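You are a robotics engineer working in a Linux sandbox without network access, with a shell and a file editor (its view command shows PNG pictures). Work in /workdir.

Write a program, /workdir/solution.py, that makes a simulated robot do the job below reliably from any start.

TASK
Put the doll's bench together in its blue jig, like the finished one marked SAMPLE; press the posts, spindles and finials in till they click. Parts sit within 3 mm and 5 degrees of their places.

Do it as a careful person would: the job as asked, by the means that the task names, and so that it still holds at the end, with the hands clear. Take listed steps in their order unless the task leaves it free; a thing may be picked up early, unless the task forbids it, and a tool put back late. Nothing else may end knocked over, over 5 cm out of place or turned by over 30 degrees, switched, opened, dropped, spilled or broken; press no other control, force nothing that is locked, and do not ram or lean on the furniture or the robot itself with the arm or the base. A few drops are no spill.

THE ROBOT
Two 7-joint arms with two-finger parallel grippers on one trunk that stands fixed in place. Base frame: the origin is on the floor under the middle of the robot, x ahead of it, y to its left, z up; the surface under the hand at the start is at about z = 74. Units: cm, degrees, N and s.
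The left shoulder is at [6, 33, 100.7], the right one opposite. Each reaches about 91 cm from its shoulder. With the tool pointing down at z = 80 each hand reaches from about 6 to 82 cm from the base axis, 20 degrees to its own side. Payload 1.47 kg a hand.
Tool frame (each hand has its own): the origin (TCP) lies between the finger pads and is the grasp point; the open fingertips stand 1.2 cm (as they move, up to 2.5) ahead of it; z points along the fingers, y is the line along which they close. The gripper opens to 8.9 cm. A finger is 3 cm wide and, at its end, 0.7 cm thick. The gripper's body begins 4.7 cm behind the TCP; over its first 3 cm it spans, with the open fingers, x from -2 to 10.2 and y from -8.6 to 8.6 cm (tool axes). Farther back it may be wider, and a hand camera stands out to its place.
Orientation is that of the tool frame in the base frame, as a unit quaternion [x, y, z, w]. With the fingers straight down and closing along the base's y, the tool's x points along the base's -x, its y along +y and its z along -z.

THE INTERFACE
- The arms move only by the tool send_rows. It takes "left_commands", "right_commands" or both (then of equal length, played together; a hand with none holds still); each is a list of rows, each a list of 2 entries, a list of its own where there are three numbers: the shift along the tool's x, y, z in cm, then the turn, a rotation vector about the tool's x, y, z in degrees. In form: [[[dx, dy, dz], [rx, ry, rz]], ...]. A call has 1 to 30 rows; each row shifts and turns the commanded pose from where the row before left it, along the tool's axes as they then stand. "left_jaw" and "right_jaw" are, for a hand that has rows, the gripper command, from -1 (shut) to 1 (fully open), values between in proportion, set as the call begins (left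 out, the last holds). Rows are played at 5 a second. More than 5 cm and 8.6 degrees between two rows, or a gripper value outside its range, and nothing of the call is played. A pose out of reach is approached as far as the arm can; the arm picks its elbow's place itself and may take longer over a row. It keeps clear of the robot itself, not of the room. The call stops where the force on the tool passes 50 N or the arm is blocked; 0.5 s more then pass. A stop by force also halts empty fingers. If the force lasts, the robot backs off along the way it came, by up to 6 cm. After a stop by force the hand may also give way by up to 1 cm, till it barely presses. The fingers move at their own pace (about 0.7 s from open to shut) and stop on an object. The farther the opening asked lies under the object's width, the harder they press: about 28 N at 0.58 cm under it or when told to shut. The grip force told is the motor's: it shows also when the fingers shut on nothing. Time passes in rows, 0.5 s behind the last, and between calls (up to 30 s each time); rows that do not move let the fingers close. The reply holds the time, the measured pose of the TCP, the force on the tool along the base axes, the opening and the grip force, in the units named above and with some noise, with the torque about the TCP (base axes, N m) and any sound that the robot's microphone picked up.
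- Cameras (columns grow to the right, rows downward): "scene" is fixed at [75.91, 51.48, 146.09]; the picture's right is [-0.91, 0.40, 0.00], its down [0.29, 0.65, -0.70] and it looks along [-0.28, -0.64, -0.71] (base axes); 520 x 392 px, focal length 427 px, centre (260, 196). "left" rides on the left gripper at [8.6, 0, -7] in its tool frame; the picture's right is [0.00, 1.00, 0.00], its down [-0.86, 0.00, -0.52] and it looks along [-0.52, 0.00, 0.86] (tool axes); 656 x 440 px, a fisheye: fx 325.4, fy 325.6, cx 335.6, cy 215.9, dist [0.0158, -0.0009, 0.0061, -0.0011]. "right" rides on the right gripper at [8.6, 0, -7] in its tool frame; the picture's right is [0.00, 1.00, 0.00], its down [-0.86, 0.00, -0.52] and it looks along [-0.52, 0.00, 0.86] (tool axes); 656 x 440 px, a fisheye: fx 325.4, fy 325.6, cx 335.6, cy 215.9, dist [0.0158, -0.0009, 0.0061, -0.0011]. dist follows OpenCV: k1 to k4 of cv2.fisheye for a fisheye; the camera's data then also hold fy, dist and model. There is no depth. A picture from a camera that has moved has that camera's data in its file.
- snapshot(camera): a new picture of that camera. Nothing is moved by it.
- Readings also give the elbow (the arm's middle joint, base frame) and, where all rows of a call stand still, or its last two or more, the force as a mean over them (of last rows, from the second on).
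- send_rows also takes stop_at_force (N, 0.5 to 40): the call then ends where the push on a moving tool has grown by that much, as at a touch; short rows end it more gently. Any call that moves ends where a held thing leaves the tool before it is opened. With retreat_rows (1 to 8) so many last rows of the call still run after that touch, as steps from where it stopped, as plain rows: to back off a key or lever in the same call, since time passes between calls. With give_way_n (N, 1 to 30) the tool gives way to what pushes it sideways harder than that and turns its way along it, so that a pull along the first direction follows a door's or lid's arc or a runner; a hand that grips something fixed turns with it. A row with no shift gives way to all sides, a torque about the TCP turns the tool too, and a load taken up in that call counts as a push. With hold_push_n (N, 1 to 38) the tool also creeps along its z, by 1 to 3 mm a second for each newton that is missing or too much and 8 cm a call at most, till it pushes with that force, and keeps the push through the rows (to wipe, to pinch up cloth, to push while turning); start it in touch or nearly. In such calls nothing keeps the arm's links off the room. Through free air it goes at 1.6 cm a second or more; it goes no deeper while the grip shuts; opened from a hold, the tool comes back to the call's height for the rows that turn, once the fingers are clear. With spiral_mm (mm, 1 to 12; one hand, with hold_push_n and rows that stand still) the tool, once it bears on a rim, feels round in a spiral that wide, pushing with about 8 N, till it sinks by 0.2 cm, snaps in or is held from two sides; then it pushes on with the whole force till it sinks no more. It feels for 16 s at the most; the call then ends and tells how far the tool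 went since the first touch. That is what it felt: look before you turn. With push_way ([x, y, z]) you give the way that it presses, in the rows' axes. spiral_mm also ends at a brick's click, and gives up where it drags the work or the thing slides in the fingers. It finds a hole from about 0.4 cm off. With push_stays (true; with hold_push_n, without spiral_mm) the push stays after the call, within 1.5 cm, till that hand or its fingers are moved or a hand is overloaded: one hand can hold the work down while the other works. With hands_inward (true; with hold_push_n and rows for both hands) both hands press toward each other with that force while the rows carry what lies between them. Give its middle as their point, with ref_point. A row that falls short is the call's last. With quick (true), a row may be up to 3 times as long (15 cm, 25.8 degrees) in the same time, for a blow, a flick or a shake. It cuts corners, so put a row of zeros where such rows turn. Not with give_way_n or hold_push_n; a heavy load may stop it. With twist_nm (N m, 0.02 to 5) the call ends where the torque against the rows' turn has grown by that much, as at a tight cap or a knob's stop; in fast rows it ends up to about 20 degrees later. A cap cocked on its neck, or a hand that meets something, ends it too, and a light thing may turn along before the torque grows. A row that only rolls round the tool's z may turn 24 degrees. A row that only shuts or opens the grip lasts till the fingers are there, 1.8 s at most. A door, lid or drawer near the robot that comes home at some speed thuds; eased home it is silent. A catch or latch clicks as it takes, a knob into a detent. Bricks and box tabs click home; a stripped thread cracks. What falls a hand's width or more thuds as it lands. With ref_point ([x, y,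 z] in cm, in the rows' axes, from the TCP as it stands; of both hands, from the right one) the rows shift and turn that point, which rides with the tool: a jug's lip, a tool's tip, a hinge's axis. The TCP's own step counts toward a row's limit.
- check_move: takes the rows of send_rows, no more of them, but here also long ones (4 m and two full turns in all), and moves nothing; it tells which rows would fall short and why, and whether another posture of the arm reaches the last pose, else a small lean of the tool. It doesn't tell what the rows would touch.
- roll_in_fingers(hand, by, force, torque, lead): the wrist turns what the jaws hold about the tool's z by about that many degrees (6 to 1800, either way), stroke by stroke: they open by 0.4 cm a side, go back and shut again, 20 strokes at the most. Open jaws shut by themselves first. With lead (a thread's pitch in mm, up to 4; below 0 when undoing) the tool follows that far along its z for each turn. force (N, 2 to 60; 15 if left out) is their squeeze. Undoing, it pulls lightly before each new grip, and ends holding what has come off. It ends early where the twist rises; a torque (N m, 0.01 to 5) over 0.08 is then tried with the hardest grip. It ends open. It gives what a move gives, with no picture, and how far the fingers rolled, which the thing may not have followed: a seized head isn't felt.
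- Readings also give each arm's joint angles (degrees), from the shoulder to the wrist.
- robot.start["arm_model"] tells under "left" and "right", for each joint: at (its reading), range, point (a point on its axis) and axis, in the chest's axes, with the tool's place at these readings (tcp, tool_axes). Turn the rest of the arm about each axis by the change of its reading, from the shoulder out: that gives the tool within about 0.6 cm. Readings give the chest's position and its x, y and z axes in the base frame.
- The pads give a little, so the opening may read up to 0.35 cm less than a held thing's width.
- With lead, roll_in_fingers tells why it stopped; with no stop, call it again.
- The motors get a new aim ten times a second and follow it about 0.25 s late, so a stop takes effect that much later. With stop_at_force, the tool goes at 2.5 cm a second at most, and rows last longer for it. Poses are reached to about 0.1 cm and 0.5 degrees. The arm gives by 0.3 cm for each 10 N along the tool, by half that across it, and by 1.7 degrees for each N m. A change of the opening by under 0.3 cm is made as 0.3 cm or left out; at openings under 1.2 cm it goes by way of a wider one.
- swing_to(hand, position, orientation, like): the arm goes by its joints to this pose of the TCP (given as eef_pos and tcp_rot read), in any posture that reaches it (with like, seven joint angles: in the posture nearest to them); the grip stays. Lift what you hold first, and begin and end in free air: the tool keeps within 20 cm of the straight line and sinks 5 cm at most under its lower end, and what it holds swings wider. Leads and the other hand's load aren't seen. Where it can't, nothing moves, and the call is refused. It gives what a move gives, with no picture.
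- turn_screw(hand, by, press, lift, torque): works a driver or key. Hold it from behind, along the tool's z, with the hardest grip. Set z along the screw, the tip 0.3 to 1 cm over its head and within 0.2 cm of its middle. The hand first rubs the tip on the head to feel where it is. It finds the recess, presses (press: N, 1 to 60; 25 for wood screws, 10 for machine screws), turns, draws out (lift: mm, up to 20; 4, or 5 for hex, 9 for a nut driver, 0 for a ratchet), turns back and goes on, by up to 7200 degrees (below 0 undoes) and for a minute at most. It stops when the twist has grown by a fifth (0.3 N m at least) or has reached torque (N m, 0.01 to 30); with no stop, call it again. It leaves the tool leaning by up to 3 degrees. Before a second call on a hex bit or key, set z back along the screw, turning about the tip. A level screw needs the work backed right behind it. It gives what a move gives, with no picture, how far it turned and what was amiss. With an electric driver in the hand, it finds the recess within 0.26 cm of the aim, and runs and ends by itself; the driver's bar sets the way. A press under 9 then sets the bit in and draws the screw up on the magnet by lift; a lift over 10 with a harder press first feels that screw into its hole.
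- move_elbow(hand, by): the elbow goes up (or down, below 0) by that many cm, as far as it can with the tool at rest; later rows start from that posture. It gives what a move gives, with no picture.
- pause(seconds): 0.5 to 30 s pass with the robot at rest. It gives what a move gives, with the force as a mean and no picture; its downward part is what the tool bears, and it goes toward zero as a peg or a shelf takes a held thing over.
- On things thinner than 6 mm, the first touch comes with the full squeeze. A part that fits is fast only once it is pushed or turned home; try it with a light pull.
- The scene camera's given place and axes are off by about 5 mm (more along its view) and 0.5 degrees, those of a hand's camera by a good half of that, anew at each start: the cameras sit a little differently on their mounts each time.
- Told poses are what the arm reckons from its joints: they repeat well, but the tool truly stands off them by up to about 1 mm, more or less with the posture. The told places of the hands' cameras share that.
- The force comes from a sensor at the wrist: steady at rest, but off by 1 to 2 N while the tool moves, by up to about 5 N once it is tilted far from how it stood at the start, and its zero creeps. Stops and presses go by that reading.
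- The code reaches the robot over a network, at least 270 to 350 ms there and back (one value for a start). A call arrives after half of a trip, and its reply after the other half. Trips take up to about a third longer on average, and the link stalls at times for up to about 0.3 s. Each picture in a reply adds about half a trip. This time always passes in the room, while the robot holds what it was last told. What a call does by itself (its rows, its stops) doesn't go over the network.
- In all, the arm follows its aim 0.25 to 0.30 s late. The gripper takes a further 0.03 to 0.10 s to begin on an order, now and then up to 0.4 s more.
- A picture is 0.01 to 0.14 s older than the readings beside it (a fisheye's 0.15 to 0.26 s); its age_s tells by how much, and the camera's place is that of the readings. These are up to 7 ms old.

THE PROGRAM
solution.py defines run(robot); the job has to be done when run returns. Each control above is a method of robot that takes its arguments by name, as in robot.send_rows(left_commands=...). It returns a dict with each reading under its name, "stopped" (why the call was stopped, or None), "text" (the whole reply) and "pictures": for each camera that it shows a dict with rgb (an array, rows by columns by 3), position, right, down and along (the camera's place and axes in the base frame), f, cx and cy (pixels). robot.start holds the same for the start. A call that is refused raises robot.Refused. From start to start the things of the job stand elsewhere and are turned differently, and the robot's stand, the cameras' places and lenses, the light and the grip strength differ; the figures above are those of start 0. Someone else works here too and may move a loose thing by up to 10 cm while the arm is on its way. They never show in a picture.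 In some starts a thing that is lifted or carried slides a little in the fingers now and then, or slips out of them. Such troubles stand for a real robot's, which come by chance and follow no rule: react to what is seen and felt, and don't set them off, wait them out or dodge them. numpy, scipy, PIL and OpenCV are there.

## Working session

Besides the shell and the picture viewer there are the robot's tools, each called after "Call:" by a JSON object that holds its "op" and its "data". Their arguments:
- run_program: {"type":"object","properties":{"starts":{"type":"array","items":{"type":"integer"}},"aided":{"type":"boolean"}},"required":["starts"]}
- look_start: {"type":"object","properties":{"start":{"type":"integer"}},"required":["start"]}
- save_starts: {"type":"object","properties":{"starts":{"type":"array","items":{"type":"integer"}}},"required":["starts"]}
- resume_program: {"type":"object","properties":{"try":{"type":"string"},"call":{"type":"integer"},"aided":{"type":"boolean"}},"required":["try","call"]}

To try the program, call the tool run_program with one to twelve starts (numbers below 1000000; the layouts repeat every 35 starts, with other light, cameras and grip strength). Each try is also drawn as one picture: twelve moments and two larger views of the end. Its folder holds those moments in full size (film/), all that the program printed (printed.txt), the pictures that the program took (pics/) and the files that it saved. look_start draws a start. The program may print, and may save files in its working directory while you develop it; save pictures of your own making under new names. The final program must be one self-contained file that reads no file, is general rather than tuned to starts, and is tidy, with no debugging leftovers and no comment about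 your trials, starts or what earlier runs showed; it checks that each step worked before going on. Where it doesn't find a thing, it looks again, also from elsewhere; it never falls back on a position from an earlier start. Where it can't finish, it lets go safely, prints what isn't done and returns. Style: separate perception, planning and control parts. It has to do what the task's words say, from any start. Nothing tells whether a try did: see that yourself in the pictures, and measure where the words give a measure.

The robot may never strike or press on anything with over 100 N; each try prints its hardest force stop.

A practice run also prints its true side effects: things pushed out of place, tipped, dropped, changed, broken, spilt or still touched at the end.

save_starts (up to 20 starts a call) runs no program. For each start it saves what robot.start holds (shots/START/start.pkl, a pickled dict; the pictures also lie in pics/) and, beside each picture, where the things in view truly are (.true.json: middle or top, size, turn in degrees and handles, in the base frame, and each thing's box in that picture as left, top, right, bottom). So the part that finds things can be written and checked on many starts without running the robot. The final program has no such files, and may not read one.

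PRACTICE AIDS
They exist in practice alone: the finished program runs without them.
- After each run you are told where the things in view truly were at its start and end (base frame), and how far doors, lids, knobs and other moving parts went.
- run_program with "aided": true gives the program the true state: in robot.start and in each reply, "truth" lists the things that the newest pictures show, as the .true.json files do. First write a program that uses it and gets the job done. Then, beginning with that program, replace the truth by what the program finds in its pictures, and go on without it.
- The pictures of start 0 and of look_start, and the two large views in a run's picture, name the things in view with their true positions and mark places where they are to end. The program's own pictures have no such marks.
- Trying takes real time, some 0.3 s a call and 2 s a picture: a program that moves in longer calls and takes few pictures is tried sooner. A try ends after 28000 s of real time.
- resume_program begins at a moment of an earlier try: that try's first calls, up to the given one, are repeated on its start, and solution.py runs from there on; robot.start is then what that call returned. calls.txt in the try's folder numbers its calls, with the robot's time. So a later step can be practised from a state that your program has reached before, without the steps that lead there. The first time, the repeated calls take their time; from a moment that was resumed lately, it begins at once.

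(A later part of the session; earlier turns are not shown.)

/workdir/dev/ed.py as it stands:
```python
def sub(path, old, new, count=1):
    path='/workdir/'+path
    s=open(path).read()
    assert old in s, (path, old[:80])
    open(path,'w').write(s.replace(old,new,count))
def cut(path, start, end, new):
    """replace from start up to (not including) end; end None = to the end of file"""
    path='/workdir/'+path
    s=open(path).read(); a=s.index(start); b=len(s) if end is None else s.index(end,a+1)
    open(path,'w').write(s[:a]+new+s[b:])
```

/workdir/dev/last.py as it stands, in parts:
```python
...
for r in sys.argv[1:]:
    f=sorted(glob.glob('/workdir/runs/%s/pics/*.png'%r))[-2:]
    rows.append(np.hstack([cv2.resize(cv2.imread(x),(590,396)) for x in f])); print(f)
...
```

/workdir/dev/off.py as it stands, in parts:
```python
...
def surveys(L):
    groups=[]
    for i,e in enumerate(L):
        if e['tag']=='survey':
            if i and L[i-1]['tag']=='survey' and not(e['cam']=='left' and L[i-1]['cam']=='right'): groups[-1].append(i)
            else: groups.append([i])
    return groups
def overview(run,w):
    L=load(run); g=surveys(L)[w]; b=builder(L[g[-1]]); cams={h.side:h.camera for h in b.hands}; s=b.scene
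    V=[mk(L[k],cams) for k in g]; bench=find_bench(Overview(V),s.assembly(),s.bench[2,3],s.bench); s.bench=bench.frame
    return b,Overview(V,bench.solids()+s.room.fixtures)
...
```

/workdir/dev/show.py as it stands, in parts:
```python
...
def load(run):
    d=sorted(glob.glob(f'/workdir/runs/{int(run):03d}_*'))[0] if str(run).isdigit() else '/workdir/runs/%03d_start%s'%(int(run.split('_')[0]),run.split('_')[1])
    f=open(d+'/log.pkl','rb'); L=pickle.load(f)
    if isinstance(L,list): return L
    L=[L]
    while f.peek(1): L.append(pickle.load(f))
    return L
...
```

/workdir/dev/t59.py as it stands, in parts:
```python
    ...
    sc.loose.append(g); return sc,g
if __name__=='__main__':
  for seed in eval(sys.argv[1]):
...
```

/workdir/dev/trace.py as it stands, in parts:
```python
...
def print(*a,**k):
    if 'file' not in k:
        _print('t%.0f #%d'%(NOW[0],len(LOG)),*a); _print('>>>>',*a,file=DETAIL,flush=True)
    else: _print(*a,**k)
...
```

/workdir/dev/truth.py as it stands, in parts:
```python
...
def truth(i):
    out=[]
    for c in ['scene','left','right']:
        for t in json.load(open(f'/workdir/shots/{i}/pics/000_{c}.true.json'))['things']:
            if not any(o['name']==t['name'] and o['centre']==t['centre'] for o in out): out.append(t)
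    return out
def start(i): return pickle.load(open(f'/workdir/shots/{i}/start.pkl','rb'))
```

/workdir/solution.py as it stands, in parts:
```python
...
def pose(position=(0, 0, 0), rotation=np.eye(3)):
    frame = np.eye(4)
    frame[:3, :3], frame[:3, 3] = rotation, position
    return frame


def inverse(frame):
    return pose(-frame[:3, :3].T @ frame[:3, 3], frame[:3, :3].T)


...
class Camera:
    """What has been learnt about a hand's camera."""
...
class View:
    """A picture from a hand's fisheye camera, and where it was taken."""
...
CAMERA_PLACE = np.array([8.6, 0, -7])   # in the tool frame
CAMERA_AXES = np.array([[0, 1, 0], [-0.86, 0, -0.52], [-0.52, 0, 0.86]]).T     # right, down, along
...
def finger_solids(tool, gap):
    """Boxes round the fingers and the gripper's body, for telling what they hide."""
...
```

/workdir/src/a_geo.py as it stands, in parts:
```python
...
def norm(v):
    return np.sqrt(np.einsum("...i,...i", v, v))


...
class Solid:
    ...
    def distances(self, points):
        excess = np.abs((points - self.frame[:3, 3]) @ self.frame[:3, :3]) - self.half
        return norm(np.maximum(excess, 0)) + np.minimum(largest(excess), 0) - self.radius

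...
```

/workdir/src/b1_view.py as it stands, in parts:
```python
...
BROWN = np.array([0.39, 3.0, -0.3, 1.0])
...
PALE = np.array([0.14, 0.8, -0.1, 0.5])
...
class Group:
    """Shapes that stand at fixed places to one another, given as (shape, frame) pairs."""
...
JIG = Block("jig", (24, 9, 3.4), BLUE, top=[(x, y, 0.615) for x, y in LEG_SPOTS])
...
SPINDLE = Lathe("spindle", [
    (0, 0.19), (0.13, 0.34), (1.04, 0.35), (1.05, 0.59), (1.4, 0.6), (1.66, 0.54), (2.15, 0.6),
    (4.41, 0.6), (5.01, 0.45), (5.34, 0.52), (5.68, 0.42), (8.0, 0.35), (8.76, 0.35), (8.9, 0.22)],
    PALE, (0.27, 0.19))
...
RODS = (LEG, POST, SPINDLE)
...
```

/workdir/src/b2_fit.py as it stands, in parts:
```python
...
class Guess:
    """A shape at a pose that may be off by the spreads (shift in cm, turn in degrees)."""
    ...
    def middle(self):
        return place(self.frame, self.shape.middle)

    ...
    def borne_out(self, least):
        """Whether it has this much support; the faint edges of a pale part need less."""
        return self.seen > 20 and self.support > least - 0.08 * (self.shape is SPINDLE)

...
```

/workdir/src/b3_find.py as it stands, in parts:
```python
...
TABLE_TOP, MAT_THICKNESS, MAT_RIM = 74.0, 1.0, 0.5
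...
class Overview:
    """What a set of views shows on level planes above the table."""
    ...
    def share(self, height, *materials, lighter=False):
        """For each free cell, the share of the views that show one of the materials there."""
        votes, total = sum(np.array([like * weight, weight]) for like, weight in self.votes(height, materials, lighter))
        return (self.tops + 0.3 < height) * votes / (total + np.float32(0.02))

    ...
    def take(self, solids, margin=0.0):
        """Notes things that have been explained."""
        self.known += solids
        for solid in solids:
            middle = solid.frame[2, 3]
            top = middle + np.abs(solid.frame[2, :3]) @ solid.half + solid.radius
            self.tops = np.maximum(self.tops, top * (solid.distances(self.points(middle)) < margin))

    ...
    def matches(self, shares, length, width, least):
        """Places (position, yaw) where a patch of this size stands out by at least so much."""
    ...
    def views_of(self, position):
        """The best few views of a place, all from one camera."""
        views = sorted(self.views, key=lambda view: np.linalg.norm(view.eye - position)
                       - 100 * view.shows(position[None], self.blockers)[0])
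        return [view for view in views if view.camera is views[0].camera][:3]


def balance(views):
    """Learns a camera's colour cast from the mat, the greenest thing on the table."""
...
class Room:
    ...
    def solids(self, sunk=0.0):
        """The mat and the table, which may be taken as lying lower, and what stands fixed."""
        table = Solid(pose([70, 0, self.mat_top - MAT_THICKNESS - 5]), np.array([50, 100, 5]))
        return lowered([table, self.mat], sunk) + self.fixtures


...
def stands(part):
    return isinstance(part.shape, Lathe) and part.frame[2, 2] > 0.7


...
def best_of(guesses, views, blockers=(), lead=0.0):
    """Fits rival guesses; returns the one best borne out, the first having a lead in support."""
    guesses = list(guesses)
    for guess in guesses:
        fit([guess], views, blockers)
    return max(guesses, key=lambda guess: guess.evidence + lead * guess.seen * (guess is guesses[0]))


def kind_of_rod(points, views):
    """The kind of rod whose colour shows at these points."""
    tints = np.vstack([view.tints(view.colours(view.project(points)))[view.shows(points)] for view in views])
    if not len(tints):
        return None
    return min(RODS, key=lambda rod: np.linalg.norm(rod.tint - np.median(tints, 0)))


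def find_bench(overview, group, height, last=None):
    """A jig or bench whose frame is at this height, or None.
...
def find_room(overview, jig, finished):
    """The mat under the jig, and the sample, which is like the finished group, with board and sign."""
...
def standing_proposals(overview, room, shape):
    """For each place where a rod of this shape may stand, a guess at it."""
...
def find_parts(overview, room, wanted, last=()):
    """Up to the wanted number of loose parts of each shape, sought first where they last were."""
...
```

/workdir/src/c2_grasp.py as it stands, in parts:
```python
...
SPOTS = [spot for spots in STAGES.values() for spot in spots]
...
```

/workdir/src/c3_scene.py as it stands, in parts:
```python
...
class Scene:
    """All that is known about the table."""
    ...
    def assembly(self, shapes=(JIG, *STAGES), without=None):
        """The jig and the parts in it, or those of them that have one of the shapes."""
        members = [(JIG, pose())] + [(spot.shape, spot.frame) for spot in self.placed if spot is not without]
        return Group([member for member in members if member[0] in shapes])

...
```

View /workdir/view/mid.png

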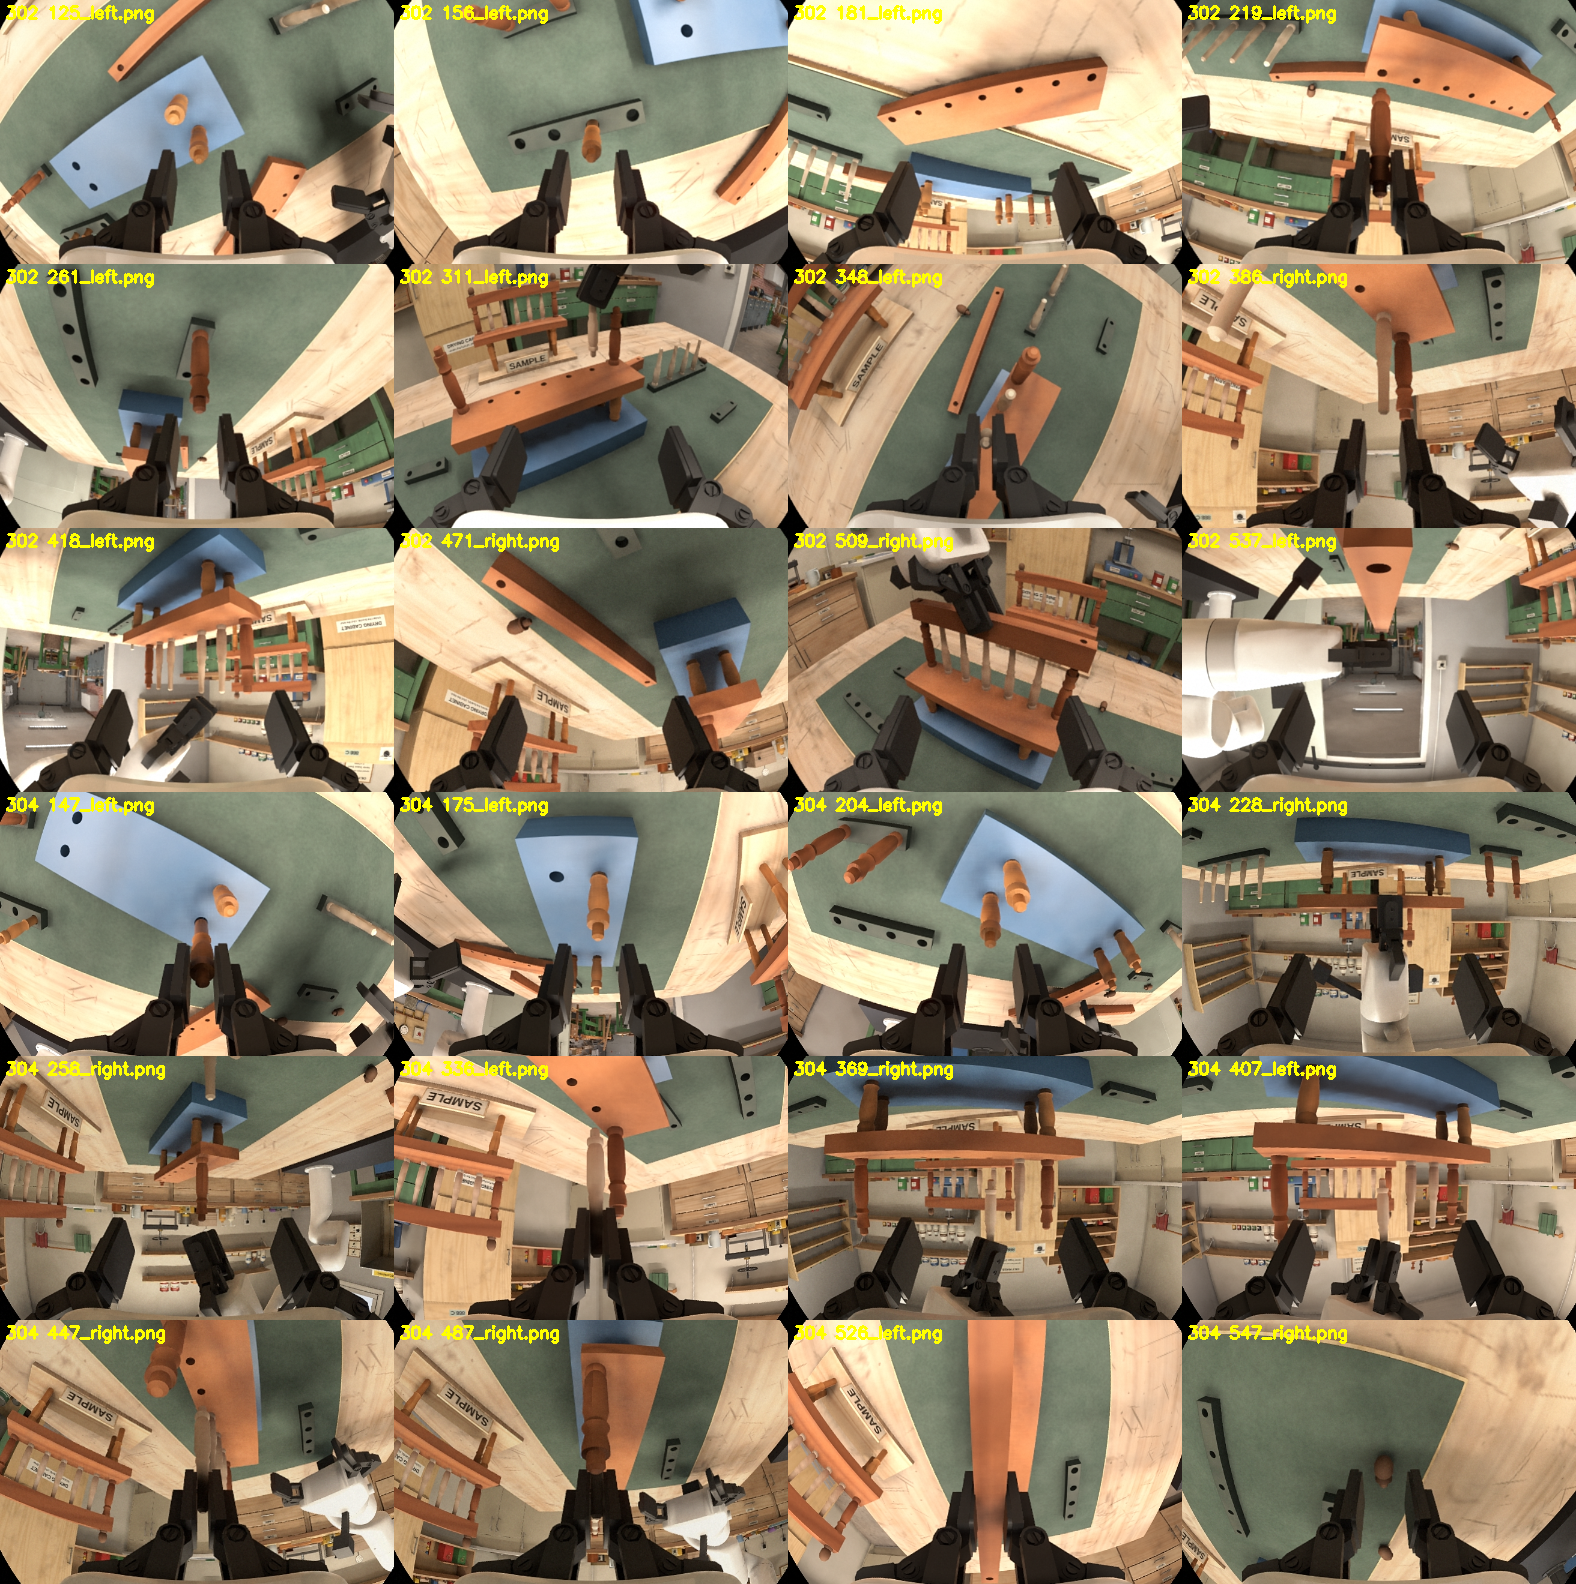

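View /workdir/runs/048_start308/film.png

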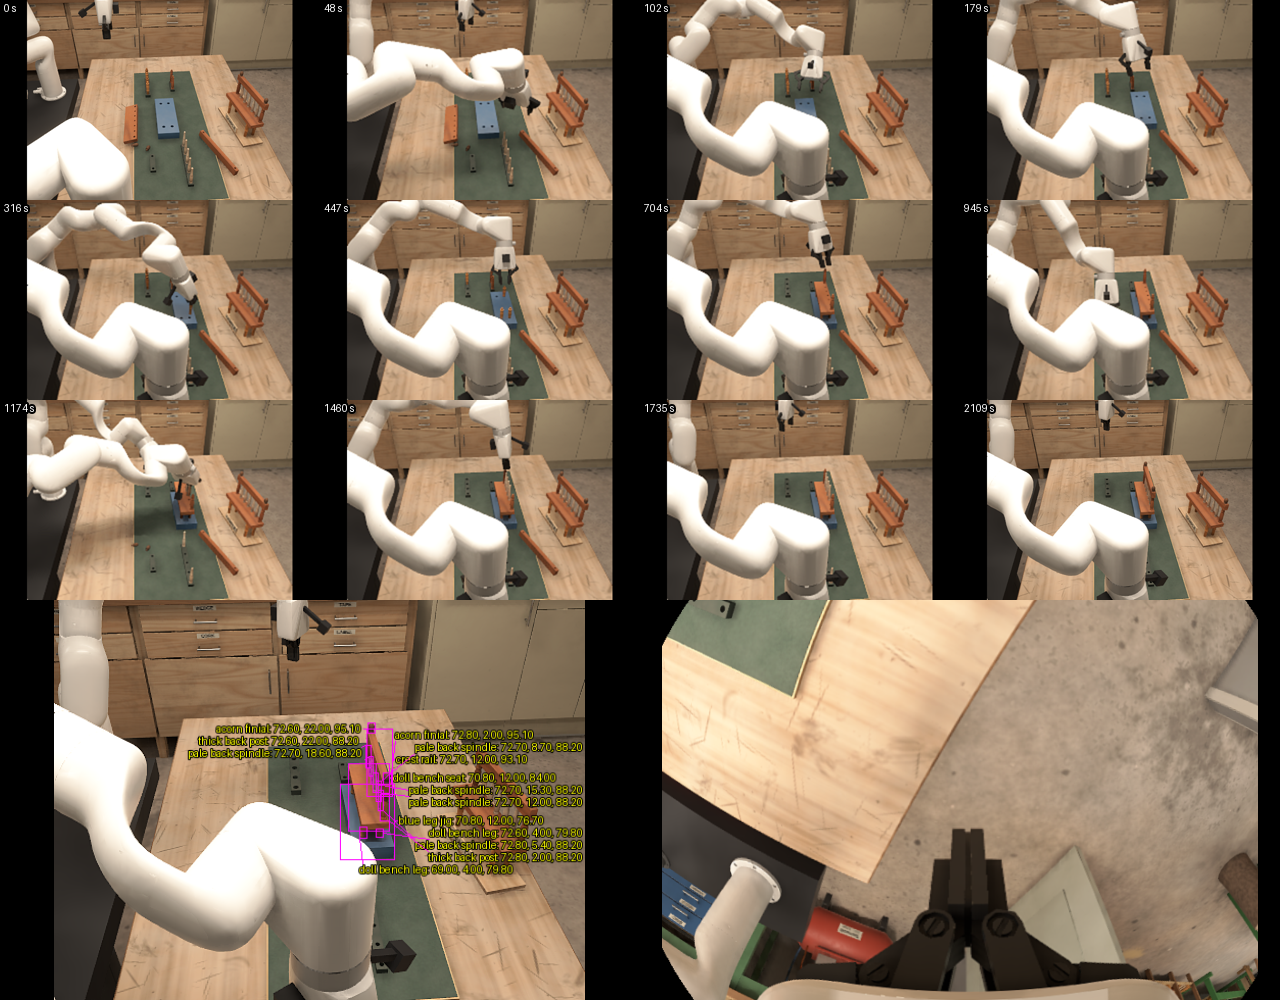

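```bash
cd /workdir && python3 - <<'EOF'
import glob,cv2,numpy as np,json
f=sorted(glob.glob('runs/048_start308/pics/*.png'))
calls=[l.split() for l in open('runs/048_start308/calls.txt')]
T=[float(c[1]) for c in calls if c[3]=='snapshot']
f=f[-len(T):]
side=''.join(x.split('_')[-1][0] for x in f)
import re
idx=[m.start()-1 for m in re.finditer('l{5,}r{5,}',side) if T[m.start()]>600]
print([(f[i].split('/')[-1],T[i]) for i in idx])
g=[x for x in sorted(glob.glob('runs/047_start304/pics/*.png')) if 520<int(x.split('/')[-1][:3])<540 and 'right' in x][-2:]
ims=[cv2.putText(cv2.resize(cv2.imread(x),(525,352)),x[14:17]+' '+x.split('/')[-1],(5,18),0,0.55,(0,255,255),2) for x in ([f[i] for i in idx]+g+g+g)[:6]]
cv2.imwrite('view/mid.png',np.vstack([np.hstack(ims[:3]),np.hstack(ims[3:])]))
EOF
grep -n "def refit" -A42 src/e1_look.py
```

```text
[('346_right.png', 761.3), ('526_right.png', 1190.4), ('676_right.png', 1543.0), ('708_right.png', 1600.5)]
111:    def refit(self, part, rivals, views, widely=False):
112-        """Corrects a loose part by the best of the rival guesses, or if need be by a search of the views."""
113-        others = self.scene.room.fixtures + self.scene.things(part)
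114-        best = best_of(rivals, views, others)
115-        if widely and not best.borne_out(0.6):
116-            found = find_parts(Overview(views, others), self.scene.room, Counter([part.shape]))
117-            best = found[0] if found and found[0].borne_out(0.7) else best
118-        NOTE("refit", part, best)
119-        if not best.borne_out(0.48):
120-            raise Setback(f"the {part.shape.name} is no longer where it was seen")
121-        part.frame = best.frame
122-        self.scene.room.uphold(part)
123-
124-    def study(self, hand, part):
125-        """Finds from near by just how a part lies, if the hand's camera can get to see it."""
126-        TAG[0] = "study"
127-        reach = (15, 19) if part.shape is FINIAL else (19, 24)
128-        views = self.views_around(hand, part.middle, 2 + overturned(part), (15, 35, 50), reach)
129-        if not views:
130-            return
131-        along = part.frame[:3, :3] @ lie_of(part)[0][0]
132-        rivals = list(lying_guesses(part.shape, part.middle, bearing(along), self.scene.room.floor))
133-        middle = part.shape.middle
134-        for flip in (0, 180) if isinstance(part.shape, Lathe) else (0,):
135-            frame = part.frame @ pose(middle, turn(Y * flip)) @ pose(-middle)
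136-            rivals.append(Guess(part.shape, frame, 0.3, 3, pivot=middle))
137-        self.refit(part, rivals, views, widely=True)
138-
139-    def recheck(self, hand, part):
140-        """Makes sure, from just above a part, that it is still there, and corrects its place."""
141-        TAG[0] = "recheck"
142-        twist = 0.7 if stands(part) else [0.3, 0.3, 12 / np.linalg.norm(part.solids()[0].half) ** 0.5 / 4]
143-        guess = Guess(part.shape, part.frame, [0.2, 0.2, 0.04], twist, pivot=part.shape.middle)
144-        self.refit(part, [guess], [hand.look()])
145-
146-    def follow(self, hand):
147-        """Where the other hand's load is, by a picture from this one."""
148-        TAG[0] = "follow"
149-        held = hand.other.held()
150-        seen = best_of([Guess(held.shape, held.frame, 0.3, 2, pivot=hand.other.load.grip.hold[:3, 3])], [hand.look()])
151-        NOTE("refit", held, seen)
152-        return seen if seen.support > 0.6 and seen.seen > 40 else held
153-
```

View /workdir/view/mid.png

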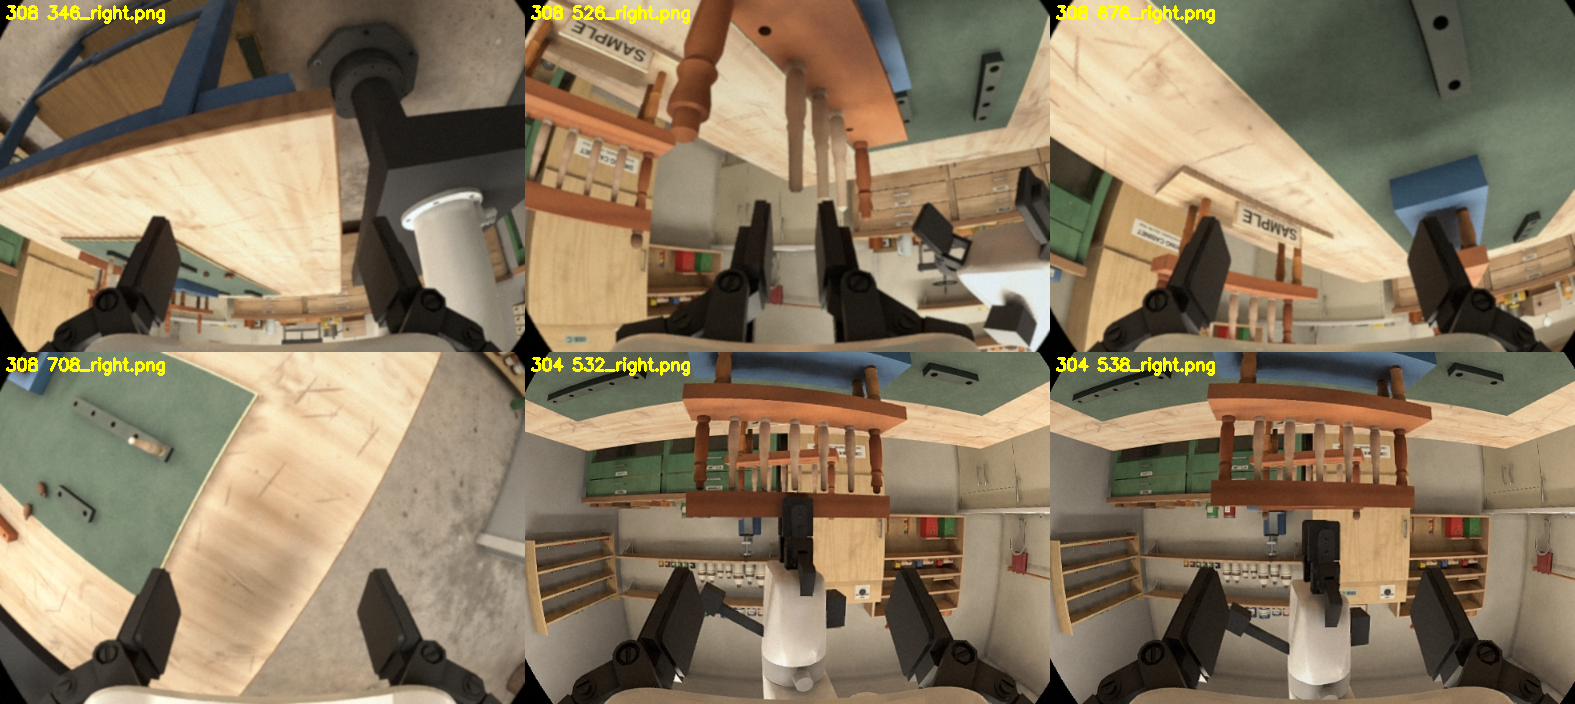

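```bash
cd /workdir && sed -n 1,110p src/e1_look.py | grep -n "def survey" -A40 | cut -d- -f2- | head -48; grep -n "^def find_parts" -A34 src/b3_find.py | cut -d- -f2-; grep -n "def mk" -A6 dev/lib.py | cut -c1-220; cat runs/048_start308/pics/708_right.json | tr -d ' \n' | cut -c1-420; echo; ls runs/048_start308/pics | grep png | tr '\n' ' ' | sed 's/_left.png/l/g;s/_right.png/r/g' | cut -c300-1150
```

```text
64:    def survey(self, hands):
        """Finds the jig anew and, given both hands, the loose parts; it sweeps again if any is missing."""
        scene, views = self.scene, []
        wanted = Counter(spot.shape for spot in SPOTS if spot not in scene.placed)
        wanted.subtract(hand.load.shape for hand in self.hands if hand.load)
        for _ in range(2):
            TAG[0] = "survey"
            views += [view for hand in hands for view in self.sweep(hand)]
            self.sweeps += 1
            height = scene.bench[2, 3] if scene.room else TABLE_TOP + MAT_THICKNESS + JIG.half[2]
            bench = find_bench(Overview(views), scene.assembly(without=scene.doubtful), height, scene.bench)
            if bench is None:
                raise Setback("the jig was not found")
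            scene.bench = bench.frame
            if len(hands) < 2:
                break
            if self.uncalibrated:
                self.map_room(bench, views, wanted)
                self.calibrate(bench)
                self.map_room(bench, views, wanted)
            else:
                overview = Overview(views, bench.solids() + scene.room.fixtures)
                scene.loose = find_parts(overview, scene.room, wanted, scene.loose)
            NOTE("survey", self)
            if len(scene.loose) == sum(wanted.values()):
                break

    def map_room(self, jig, views, wanted):
        """Finds the things that stay where they are, and the loose parts among them."""
        room = find_room(Overview(views), jig, Group([(spot.shape, spot.frame) for spot in SPOTS]))
        if room is None:
            raise Setback("the mat was not found")
        overview = Overview(views, jig.solids() + room.fixtures)
        parts = find_parts(overview, room, wanted, self.scene.loose)
        room.fixtures += find_racks(overview, room, parts)
        self.scene.bench, self.scene.room, self.scene.loose = jig.frame, room, parts

    def calibrate(self, bench):
        TAG[0] = "calib"
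        for hand in list(self.uncalibrated):
            views = self.views_around(hand, place(bench.frame, JIG.half * Z), 5, (10, 25, 45), (21,))
311:def find_parts(overview, room, wanted, last=()):
    """Up to the wanted number of loose parts of each shape, sought first where they last were."""
    def enough(shape):
        return sum(part.shape is shape and part.support > 0.6 for part in found) >= wanted[shape]

    found = [Guess(part.shape, part.frame, 0.2, 1.5, pivot=part.shape.middle) for part in last]
    found = [part for part in found
             if best_of([part], overview.views_of(part.middle), overview.blockers).borne_out(0.72)]
    overview.take([room.sample] + [solid for part in found for solid in part.solids()], 0.5)
    searches = [*product((SEAT, RAIL), [lying_proposals]), *product(RODS, [standing_proposals]),
                *product((*RODS, FINIAL), [lying_proposals]), *product((SEAT, RAIL, *RODS), [leaning_proposals])]
    for shape, proposals in searches:
        for guesses in () if enough(shape) else proposals(overview, room, shape):
            guesses = [guess for guess in guesses
                       if min(solid.distances(guess.middle) for solid in overview.known) > 0.1]
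            guess = guesses and best_of(guesses, overview.views_of(guesses[0].middle), overview.known)
            if guess and guess.borne_out(0.47):
                found.append(guess)
                overview.take(guess.solids(), 0.5)
                if enough(shape):
                    break
    for part in found:
        room.uphold(part)
    found.sort(key=lambda part: -part.support)
    return [part for shape in wanted for part in [own for own in found if own.shape is shape][:wanted[shape]]]
20:def mk(e,cams=None):
21-    c=Camera(e['mount'].copy(),e['tint'].copy()) if cams is None else cams[e['cam']]
22-    return View(e['pic'],c,finger_solids(e['T'][e['cam']],e['gap']))
23-def refine_profile(shape,pairs,smooth=0.02):
24-    """pairs: list of (guess, views). Linear update of the profile's heights and radii."""
25-    P=shape.profile; n=len(P); A=[];b=[]
26-    for g,V in pairs:
{"position":[70.1,-42.52,107.09],"right":[0.499,-0.8666,0.0012],"down":[-0.8601,-0.4951,0.1222],"along":[-0.1053,-0.0619,-0.9926],"f":325.4,"cx":335.6,"cy":215.9,"fy":325.6,"dist":[0.0158,-0.0009,0.0061,-0.0011],"model":"fisheye","age_s":0.171}

177l 178r 183l 191l 192r 197l 198r 202l 203r 207l 214l 215r 222l 223r 227l 228r 233l 235l 238l 246l 247r 251l 252r 256l 257r 262l 270l 271r 275l 276r 280l 281r 302l 311l 312r 315l 316r 320l 321r 344r 346r 351l 353l 355l 358l 360l 362l 364l 367r 369r 371r 373r 375r 377r 379r 385l 392l 393r 398l 399r 408l 409r 412l 413r 423l 425l 428l 436l 437r 443l 444r 446l 447r 449l 450r 453l 454r 458l 459r 475r 483r 484l 488r 489l 494r 495l 506r 516r 517l 521r 522l 526r 527l 540l 546l 548l 550l 552l 554l 556l 558l 562r 564r 566r 568r 570r 572r 574r 578r 580r 584l 591l 592r 595l 596r 602l 603r 607l 608r 613l 614r 617l 618r 628l 629r 631l 632r 636l 637r 652r 654r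 656r 658r 661r 673r 676r 681l 683l 685l 687l 689l 691l 693l 696r 698r 700r 702r 704r 706r 708r 713l 715l 719l 721l 723l 725l 727l 729l 731l 735r 737r 739r 741r 743r 745r 747r 752r 759r 760l 764r 7
```

```bash
cd /workdir/dev && cat > t61.py <<'EOF'
from off import *
import json,glob
def view(run,n,cams):
    f=glob.glob('/workdir/runs/%s/pics/%03d_*.png'%(run,n))[0]; p=json.load(open(f[:-4]+'.json')); p['rgb']=cv2.imread(f)[...,::-1].copy()
    C=pose(p['position'],np.array([p['right'],p['down'],p['along']]).T); T=C@inverse(pose(CAMERA_PLACE,Rotation.from_matrix(CAMERA_AXES).as_matrix()))
    return View(p,cams[f.split('_')[-1][0]],finger_solids(T,8.9))
if __name__=='__main__':
    run='048_start308'; cams={'l':Camera(),'r':Camera()}
    N=sorted(int(f.split('/')[-1][:3]) for f in glob.glob('/workdir/runs/%s/pics/*.png'%run) if 'scene' not in f); N=[n for n in N if n]
    ims=[cv2.putText(cv2.resize(cv2.imread(glob.glob('/workdir/runs/%s/pics/%03d_*.png'%(run,n))[0]),(394,264)),str(n),(5,18),0,0.55,(0,255,255),2) for n in (344,540,578,580,673,713)]
    cv2.imwrite('../view/mid.png',np.vstack([np.hstack(ims[:3]),np.hstack(ims[3:])]))
    print(N[:50])
EOF
cp ../solution.py /tmp/sol_keep.py; head -8 lib.py | cut -c1-160; OMP_NUM_THREADS=1 python3 t61.py; grep -n "^def standing_proposals" -A22 ../src/b3_find.py | cut -d- -f2-
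```

```text
import glob
import pickle
for f in sorted(glob.glob('/workdir/src/[a-e]*.py')): exec(compile(open(f).read(),f,'exec'))
from truth import truth,start
from show import load,mont
np.set_printoptions(suppress=True,linewidth=200,precision=3)
def draw(view,guesses,blockers=(),sc=2,crop=None,rad=1):
    im=cv2.resize(view.image[...,::-1].astype(np.uint8),None,fx=sc,fy=sc,interpolation=cv2.INTER_CUBIC); allp=[]
[7, 10, 12, 15, 17, 20, 22, 26, 29, 31, 34, 36, 39, 41, 46, 49, 53, 56, 60, 66, 68, 72, 76, 80, 85, 87, 89, 92, 94, 96, 98, 102, 104, 106, 109, 111, 113, 115, 120, 122, 126, 128, 130, 137, 146, 147, 149, 150, 155, 156]
263:def standing_proposals(overview, room, shape):
    """For each place where a rod of this shape may stand, a guess at it."""
    shares = np.min([overview.share(room.mat_top + up, BROWN, PALE) for up in (2.4, 4.0, 5.5, 7.0)], 0)
    for position, _ in overview.matches(shares, 0.9, 0.9, 0.3):
        points = [*position, room.mat_top] + np.linspace(2.4, 7.4, 6)[:, None] * Z
        if kind_of_rod(points, overview.views_of(points[2])) is shape:
            yield [Guess(shape, pose([*position, room.mat_top + 0.1]), [0.25, 0.25, 0.1], 0.7)]


def lying_proposals(overview, room, shape):
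    """For each place where the shape may lie or lean, the rival guesses at how it does."""
    if isinstance(shape, Block):
        materials, patch, rise, skews = [BROWN], (*2 * shape.half[:2], 0.45), 1.0, [0]
    elif shape is FINIAL:
        materials, patch, rise, skews = [BROWN, DUSKY], (2.2, 1.2, 0.35), 0.0, [-30, 0, 30, 90]
    else:
        materials, patch, rise, skews = [shape.material], (shape.length, 1.1, 0.33), 0.0, [0]
    for level, material in product(room.mat_top + rise + np.array(LEVELS), materials):
        def uneven(points):
            return np.maximum(room.floor(points), overview.tops_under(points, level + 1.8))

        for position, yaw in overview.matches(overview.share(level, material, lighter=shape is SPINDLE), *patch):
            points = [*position, level] + np.linspace(-3, 3, 7)[:, None] * heading(yaw)
```

View /workdir/view/mid.png

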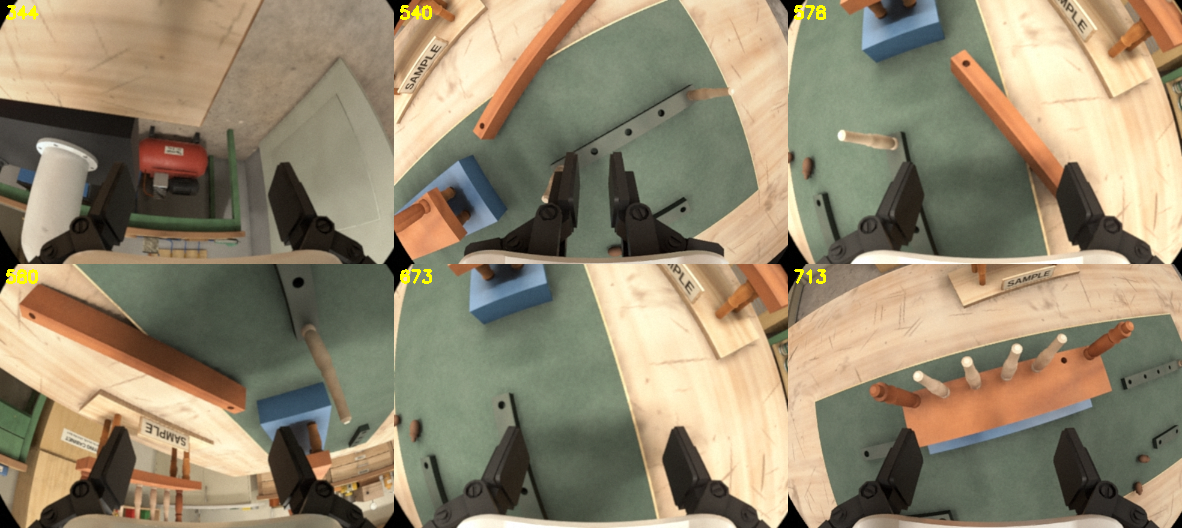

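```bash
cd /workdir/dev && grep -n "mat_tint" ../src/*.py | cut -c1-170; grep -n "^def kind_of_rod" -A14 ../src/b3_find.py | cut -d- -f2-; cat > t62.py <<'EOF'
from t61 import *
run='048_start308'; cams={'l':Camera(),'r':Camera()}
S=[[7,10,12,15,17,20,22,26,29,31,34,36,39,41],[85,87,89,92,94,96,98,102,104,106,109,111,113,115],[351,353,355,358,360,362,364,367,369,371,373,375,377,379],[546,548,550,552,554,556,558,562,564,566,568,570,572,574],[681,683,685,687,689,691,693,696,698,700,702,704,706,708],[719,721,723,725,727,729,731,735,737,739,741,743,745,747]]
[view(run,n,cams) for n in S[0]]
V=[view(run,n,cams) for n in S[1]]; sc=Scene()
jig=find_bench(Overview(V),sc.assembly(),TABLE_TOP+MAT_THICKNESS+JIG.half[2],None); room=find_room(Overview(V),jig,Group([(s.shape,s.frame) for s in SPOTS]))
for N in S:
    V=[view(run,n,cams) for n in N]; o=Overview(V,jig.solids()+room.fixtures); out=''
    shares=np.min([o.share(room.mat_top+up,BROWN,PALE) for up in (2.4,4.0,5.5,7.0)],0)
    for p,_ in o.matches(shares,0.9,0.9,0.3):
        if abs(p[0]-68)<2 and p[1]<-5:
            pts=[*p,room.mat_top]+np.linspace(2.4,7.4,6)[:,None]*Z; k=kind_of_rod(pts,o.views_of(pts[2]))
            g=Guess(SPINDLE,pose([*p,room.mat_top+0.1]),[0.25,0.25,0.1],0.7); g=best_of([g],o.views_of(g.middle),o.blockers)
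            out+=' | %s %s %.2f'%(np.round(p,1),k and k.name,g.support)
    print(N[0],out)
EOF
OMP_NUM_THREADS=1 python3 t62.py
```

```text
../src/b1_view.py:29:    mat_tint: np.ndarray = field(default_factory=lambda: np.zeros(2))
../src/b1_view.py:83:        tints = np.log(colours + 6.0) @ np.float32([[1, 1], [0, -2], [-1, 1]]) - self.camera.mat_tint
../src/b3_find.py:131:    views[0].camera.mat_tint = views[0].camera.mat_tint + middle
200:def kind_of_rod(points, views):
    """The kind of rod whose colour shows at these points."""
    tints = np.vstack([view.tints(view.colours(view.project(points)))[view.shows(points)] for view in views])
    if not len(tints):
        return None
    return min(RODS, key=lambda rod: np.linalg.norm(rod.tint - np.median(tints, 0)))


def find_bench(overview, group, height, last=None):
    """A jig or bench whose frame is at this height, or None.

    Its back faces away from the robot, or the way it did in the last frame.
    """
    back, frames = (X, []) if last is None else (last[:3, 1], [last])
    for shape, own in group.members:
7  | [ 68.3 -10.4] spindle 0.52 | [ 68.3 -14.9] spindle 0.56 | [ 68.  -28.1] spindle 0.46 | [ 68.3 -19.4] spindle 0.48 | [ 68.  -23.6] spindle 0.61
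85  | [ 68.3 -19.4] spindle 0.50 | [ 68.3 -23.9] spindle 0.50 | [ 68.  -28.1] spindle 0.58 | [ 68.3 -14.9] spindle 0.80 | [ 68.  -10.4] spindle 0.79
351  | [ 68.3 -19.1] spindle 0.59 | [ 68.3 -14.6] spindle 0.52 | [ 68.  -23.6] spindle 0.58 | [ 68.3 -10.4] spindle 0.66 | [ 68.  -28.1] spindle 0.46
546  | [ 68.  -28.1] spindle 0.45 | [ 68.  -10.4] spindle 0.59
681  | [ 68.  -28.1] spindle 0.54
719  | [ 68.  -28.1] spindle 0.54
```

```bash
cd /workdir/dev && sed -n 120,132p ../src/b3_find.py | cut -c1-150; grep -n "def borne_out" -A3 ../src/b2_fit.py; grep -n "\.support" ../src/*.py | cut -c8-150; cat > t63.py <<'EOF'
from off import *
import glob,os
runs=[d.split('/')[-2] for d in sorted(glob.glob('/workdir/runs/0*/log.pkl')) if int(d.split('/')[-2][:3]) in (26,27,28,29,30,34,35,36,41,42,46)][int(sys.argv[1])::2]
for r in runs:
    run='%d_%s'%(int(r[:3]),r[9:]); T=np.array([t['centre'][:2] for t in truth(int(r[9:])%35) if t['size'][2]>8])
    try:
        n=len(surveys(load(run)))
        for w in range(min(n,3)):
            try: b,o=overview(run,w)
            except Exception as e: continue
            if len(o.views)<12: continue
            o.take([b.scene.room.sample],0.5)
            for shape in RODS:
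                for (g,) in standing_proposals(o,b.scene.room,shape):
                    if min(s.distances(g.middle) for s in o.known)<=0.1: continue
                    g=best_of([g],o.views_of(g.middle),o.known)
                    print('T' if norm(T-g.middle[:2]).min()<0.7 else 'F',shape.name,'%.2f'%g.support,g.seen,run,w,g.middle.round(1),flush=True)
    except Exception as e: print('E',run,str(e)[:60])
EOF
(OMP_NUM_THREADS=1 timeout 550 python3 t63.py 0 > /tmp/a.txt & OMP_NUM_THREADS=1 timeout 550 python3 t63.py 1 > /tmp/b.txt; wait); cat /tmp/a.txt /tmp/b.txt > /tmp/st.txt; cut -c1 /tmp/st.txt | sort | uniq -c; grep ^T /tmp/st.txt | sort -k3 -n | head -8; grep ^F /tmp/st.txt | sort -k3 -n -r | head -10
```

```text
        return [view for view in views if view.camera is views[0].camera][:3]


def balance(views):
    """Learns a camera's colour cast from the mat, the greenest thing on the table."""
    points = Overview(views).points(TABLE_TOP)[::3, ::3].reshape(-1, 3)
    colours = np.vstack([view.colours(view.project(points[view.shows(points)])) for view in views])
    tints = views[0].tints(colours[(colours[:, 1] > 50) & (colours[:, 0] < 200)])
    middle = np.median(tints[tints[:, 1] < np.percentile(tints[:, 1], 10)], 0)
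    for _ in range(4):
        middle = np.median(tints[np.linalg.norm(tints - middle, axis=1) < 0.09], 0)
    views[0].camera.mat_tint = views[0].camera.mat_tint + middle

39:    def borne_out(self, least):
40-        """Whether it has this much support; the faint edges of a pale part need less."""
41-        return self.seen > 20 and self.support > least - 0.08 * (self.shape is SPINDLE)
42-
b2_fit.py:37:        return (self.support - 0.4) * self.seen
b2_fit.py:41:        return self.seen > 20 and self.support > least - 0.08 * (self.shape is SPINDLE)
b2_fit.py:177:            guess.support = borne_out[owners == g].sum() / max(guess.seen, 1)
b2_fit.py:189:    return own.support > 0.5 and own.seen > 60
b2_fit.py:199:    return guess.support > 0.7
b3_find.py:222:        if guess.support > 0.7:
b3_find.py:224:    return max((guess for guess in guesses if guess.support > 0.4), key=lambda guess: guess.evidence, default=None)
b3_find.py:260:            yield rack.solids(0.15)[0] if rack.support > 0.3 else patch
b3_find.py:314:        return sum(part.shape is shape and part.support > 0.6 for part in found) >= wanted[shape]
b3_find.py:334:    found.sort(key=lambda part: -part.support)
e1_look.py:152:        return seen if seen.support > 0.6 and seen.seen > 40 else held
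e1_look.py:184:        if base.support < 0.5:
    184 F
    120 T
T spindle 0.59 320 35_226 1 [ 68.1 -19.9  79.5]
T spindle 0.60 376 35_226 2 [ 68.  -33.1  79.5]
T spindle 0.63 298 35_226 1 [ 68.1 -24.3  79.5]
T spindle 0.65 380 35_226 1 [ 67.9 -28.8  79.6]
T spindle 0.67 380 35_226 2 [ 67.9 -20.   79.6]
T spindle 0.71 307 35_226 1 [ 67.9 -15.7  79.5]
T spindle 0.71 376 35_226 2 [ 68.1 -15.7  79.5]
T spindle 0.75 350 35_226 1 [ 67.9 -33.2  79.6]
F leg 0.97 296 46_291 1 [56.1 15.8 79.5]
F post 0.39 276 46_274 1 [74.6 28.3 79.5]
F post 0.33 170 34_185 2 [ 50.4 -34.6  79.5]
F post 0.31 210 35_191 2 [49.2 32.9 79.6]
F spindle 0.30 240 35_191 1 [90.1 -6.8 79.5]
F spindle 0.29 273 34_185 1 [91.1 -2.  79.6]
F post 0.29 279 41_249 2 [72.9 -5.5 79.6]
F spindle 0.28 287 46_274 1 [90.3  2.  79.5]
F spindle 0.28 269 41_257 2 [93.4 -6.3 79.5]
F spindle 0.27 300 42_249 1 [ 46.8 -29.8  79.6]
```

```bash
cd /workdir/dev && cat > t64.py <<'EOF'
from t61 import *
run='048_start308'; cams={'l':Camera(),'r':Camera()}
S=[[85,87,89,92,94,96,98,102,104,106,109,111,113,115],[351,353,355,358,360,362,364,367,369,371,373,375,377,379],[546,548,550,552,554,556,558,562,564,566,568,570,572,574],[681,683,685,687,689,691,693,696,698,700,702,704,706,708]]
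V=[view(run,n,cams) for n in S[0]]; balance(V[:7]); balance(V[7:])
V=[view(run,n,cams) for n in S[0]]; sc=Scene()
jig=find_bench(Overview(V),sc.assembly(),TABLE_TOP+MAT_THICKNESS+JIG.half[2],None); room=find_room(Overview(V),jig,Group([(s.shape,s.frame) for s in SPOTS])); last=[]
for N,n in zip(S,(0,7,10,11)):
    sc.placed=SPOTS[:n]
    V=[view(run,k,cams) for k in N]; o=Overview(V,sc.assembly().solids(jig.frame)+room.fixtures)
    last=find_parts(o,room,Counter(s.shape for s in SPOTS[n:]),last)
    print(N[0],len(last),'of',15-n,' | '.join('%s %.2f'%(p.middle.round(),p.support) for p in last if p.shape is SPINDLE))
EOF
echo before; OMP_NUM_THREADS=1 python3 t64.py
cat > /tmp/e1.py <<'EOF'
from ed import *
sub('src/b3_find.py','''def find_parts(overview, room, wanted, last=()):
    """Up to the wanted number of loose parts of each shape, sought first where they last were."""
    def enough(shape):
        return sum(part.shape is shape and part.support > 0.6 for part in found) >= wanted[shape]
''','''def find_parts(overview, room, wanted, last=(), refuted=()):
    """Up to the wanted number of loose parts of each shape, sought first where they last were."""
    def belief(part):
        """A standing rod is hard to mistake, whereas any straight edge may pass for a lying one."""
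        doubts = sum(own.shape is part.shape and norm(own.middle - part.middle) < 6 for own in refuted)
        return part.support + 0.2 * (1 if stands(part) else -doubts)

    def enough(shape):
        return sum(part.shape is shape and belief(part) > 0.6 for part in found) >= wanted[shape]
''')
sub('src/b3_find.py','''    found.sort(key=lambda part: -part.support)
''','''    found.sort(key=belief, reverse=True)
''')
sub('src/e1_look.py','''find_parts(overview, scene.room, wanted, scene.loose)''','''find_parts(overview, scene.room, wanted, scene.loose, self.refuted)''')
sub('src/e1_look.py','''        if not best.borne_out(0.48):
            raise''','''        if not best.borne_out(0.48):
            self.refuted += [part] if widely else []
            raise''')
EOF
PYTHONPATH=. python3 /tmp/e1.py; sed -i 's/^\(        self.watching = False .*whether the free hand.*\)$/\1\n        self.refuted = []       # guesses at loose parts that a close look did not bear out/' ../src/e1_look.py; sed -n 11,20p ../src/e1_look.py; echo after; OMP_NUM_THREADS=1 python3 t64.py
```

```text
before
85 15 of 15 [ 68. -10.  79.] 0.85 | [ 68. -15.  79.] 0.76 | [ 68. -19.  79.] 0.69 | [ 68. -28.  79.] 0.65 | [ 26. -54.  74.] 0.54
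351 8 of 8 [ 68. -10.  79.] 0.74 | [ 68. -24.  79.] 0.68 | [ 68. -15.  79.] 0.67 | [ 68. -19.  79.] 0.62 | [ 68. -28.  79.] 0.54
546 5 of 5 [ 68. -10.  79.] 0.69 | [ 68. -28.  79.] 0.57
681 4 of 4 [ 68. -28.  79.] 0.59

class Lookout:
    """Takes the pictures that are needed, and keeps the scene true to them."""

    def __init__(self, hands, scene):
        self.hands, self.scene = hands, scene
        self.sweeps = 0
        self.uncalibrated = list(hands)
        self.watching = False       # whether the free hand stands where it sees the other's work
        self.refuted = []       # guesses at loose parts that a close look did not bear out
after
85 15 of 15 [ 68. -10.  79.] 0.85 | [ 68. -15.  79.] 0.76 | [ 68. -19.  79.] 0.69 | [ 68. -28.  79.] 0.65 | [ 68. -24.  79.] 0.54
351 8 of 8 [ 68. -10.  79.] 0.74 | [ 68. -24.  79.] 0.70 | [ 68. -15.  79.] 0.67 | [ 68. -19.  79.] 0.62 | [ 68. -28.  79.] 0.54
546 5 of 5 [ 68. -10.  79.] 0.69 | [ 68. -28.  79.] 0.57
681 4 of 4 [ 68. -28.  79.] 0.59
```

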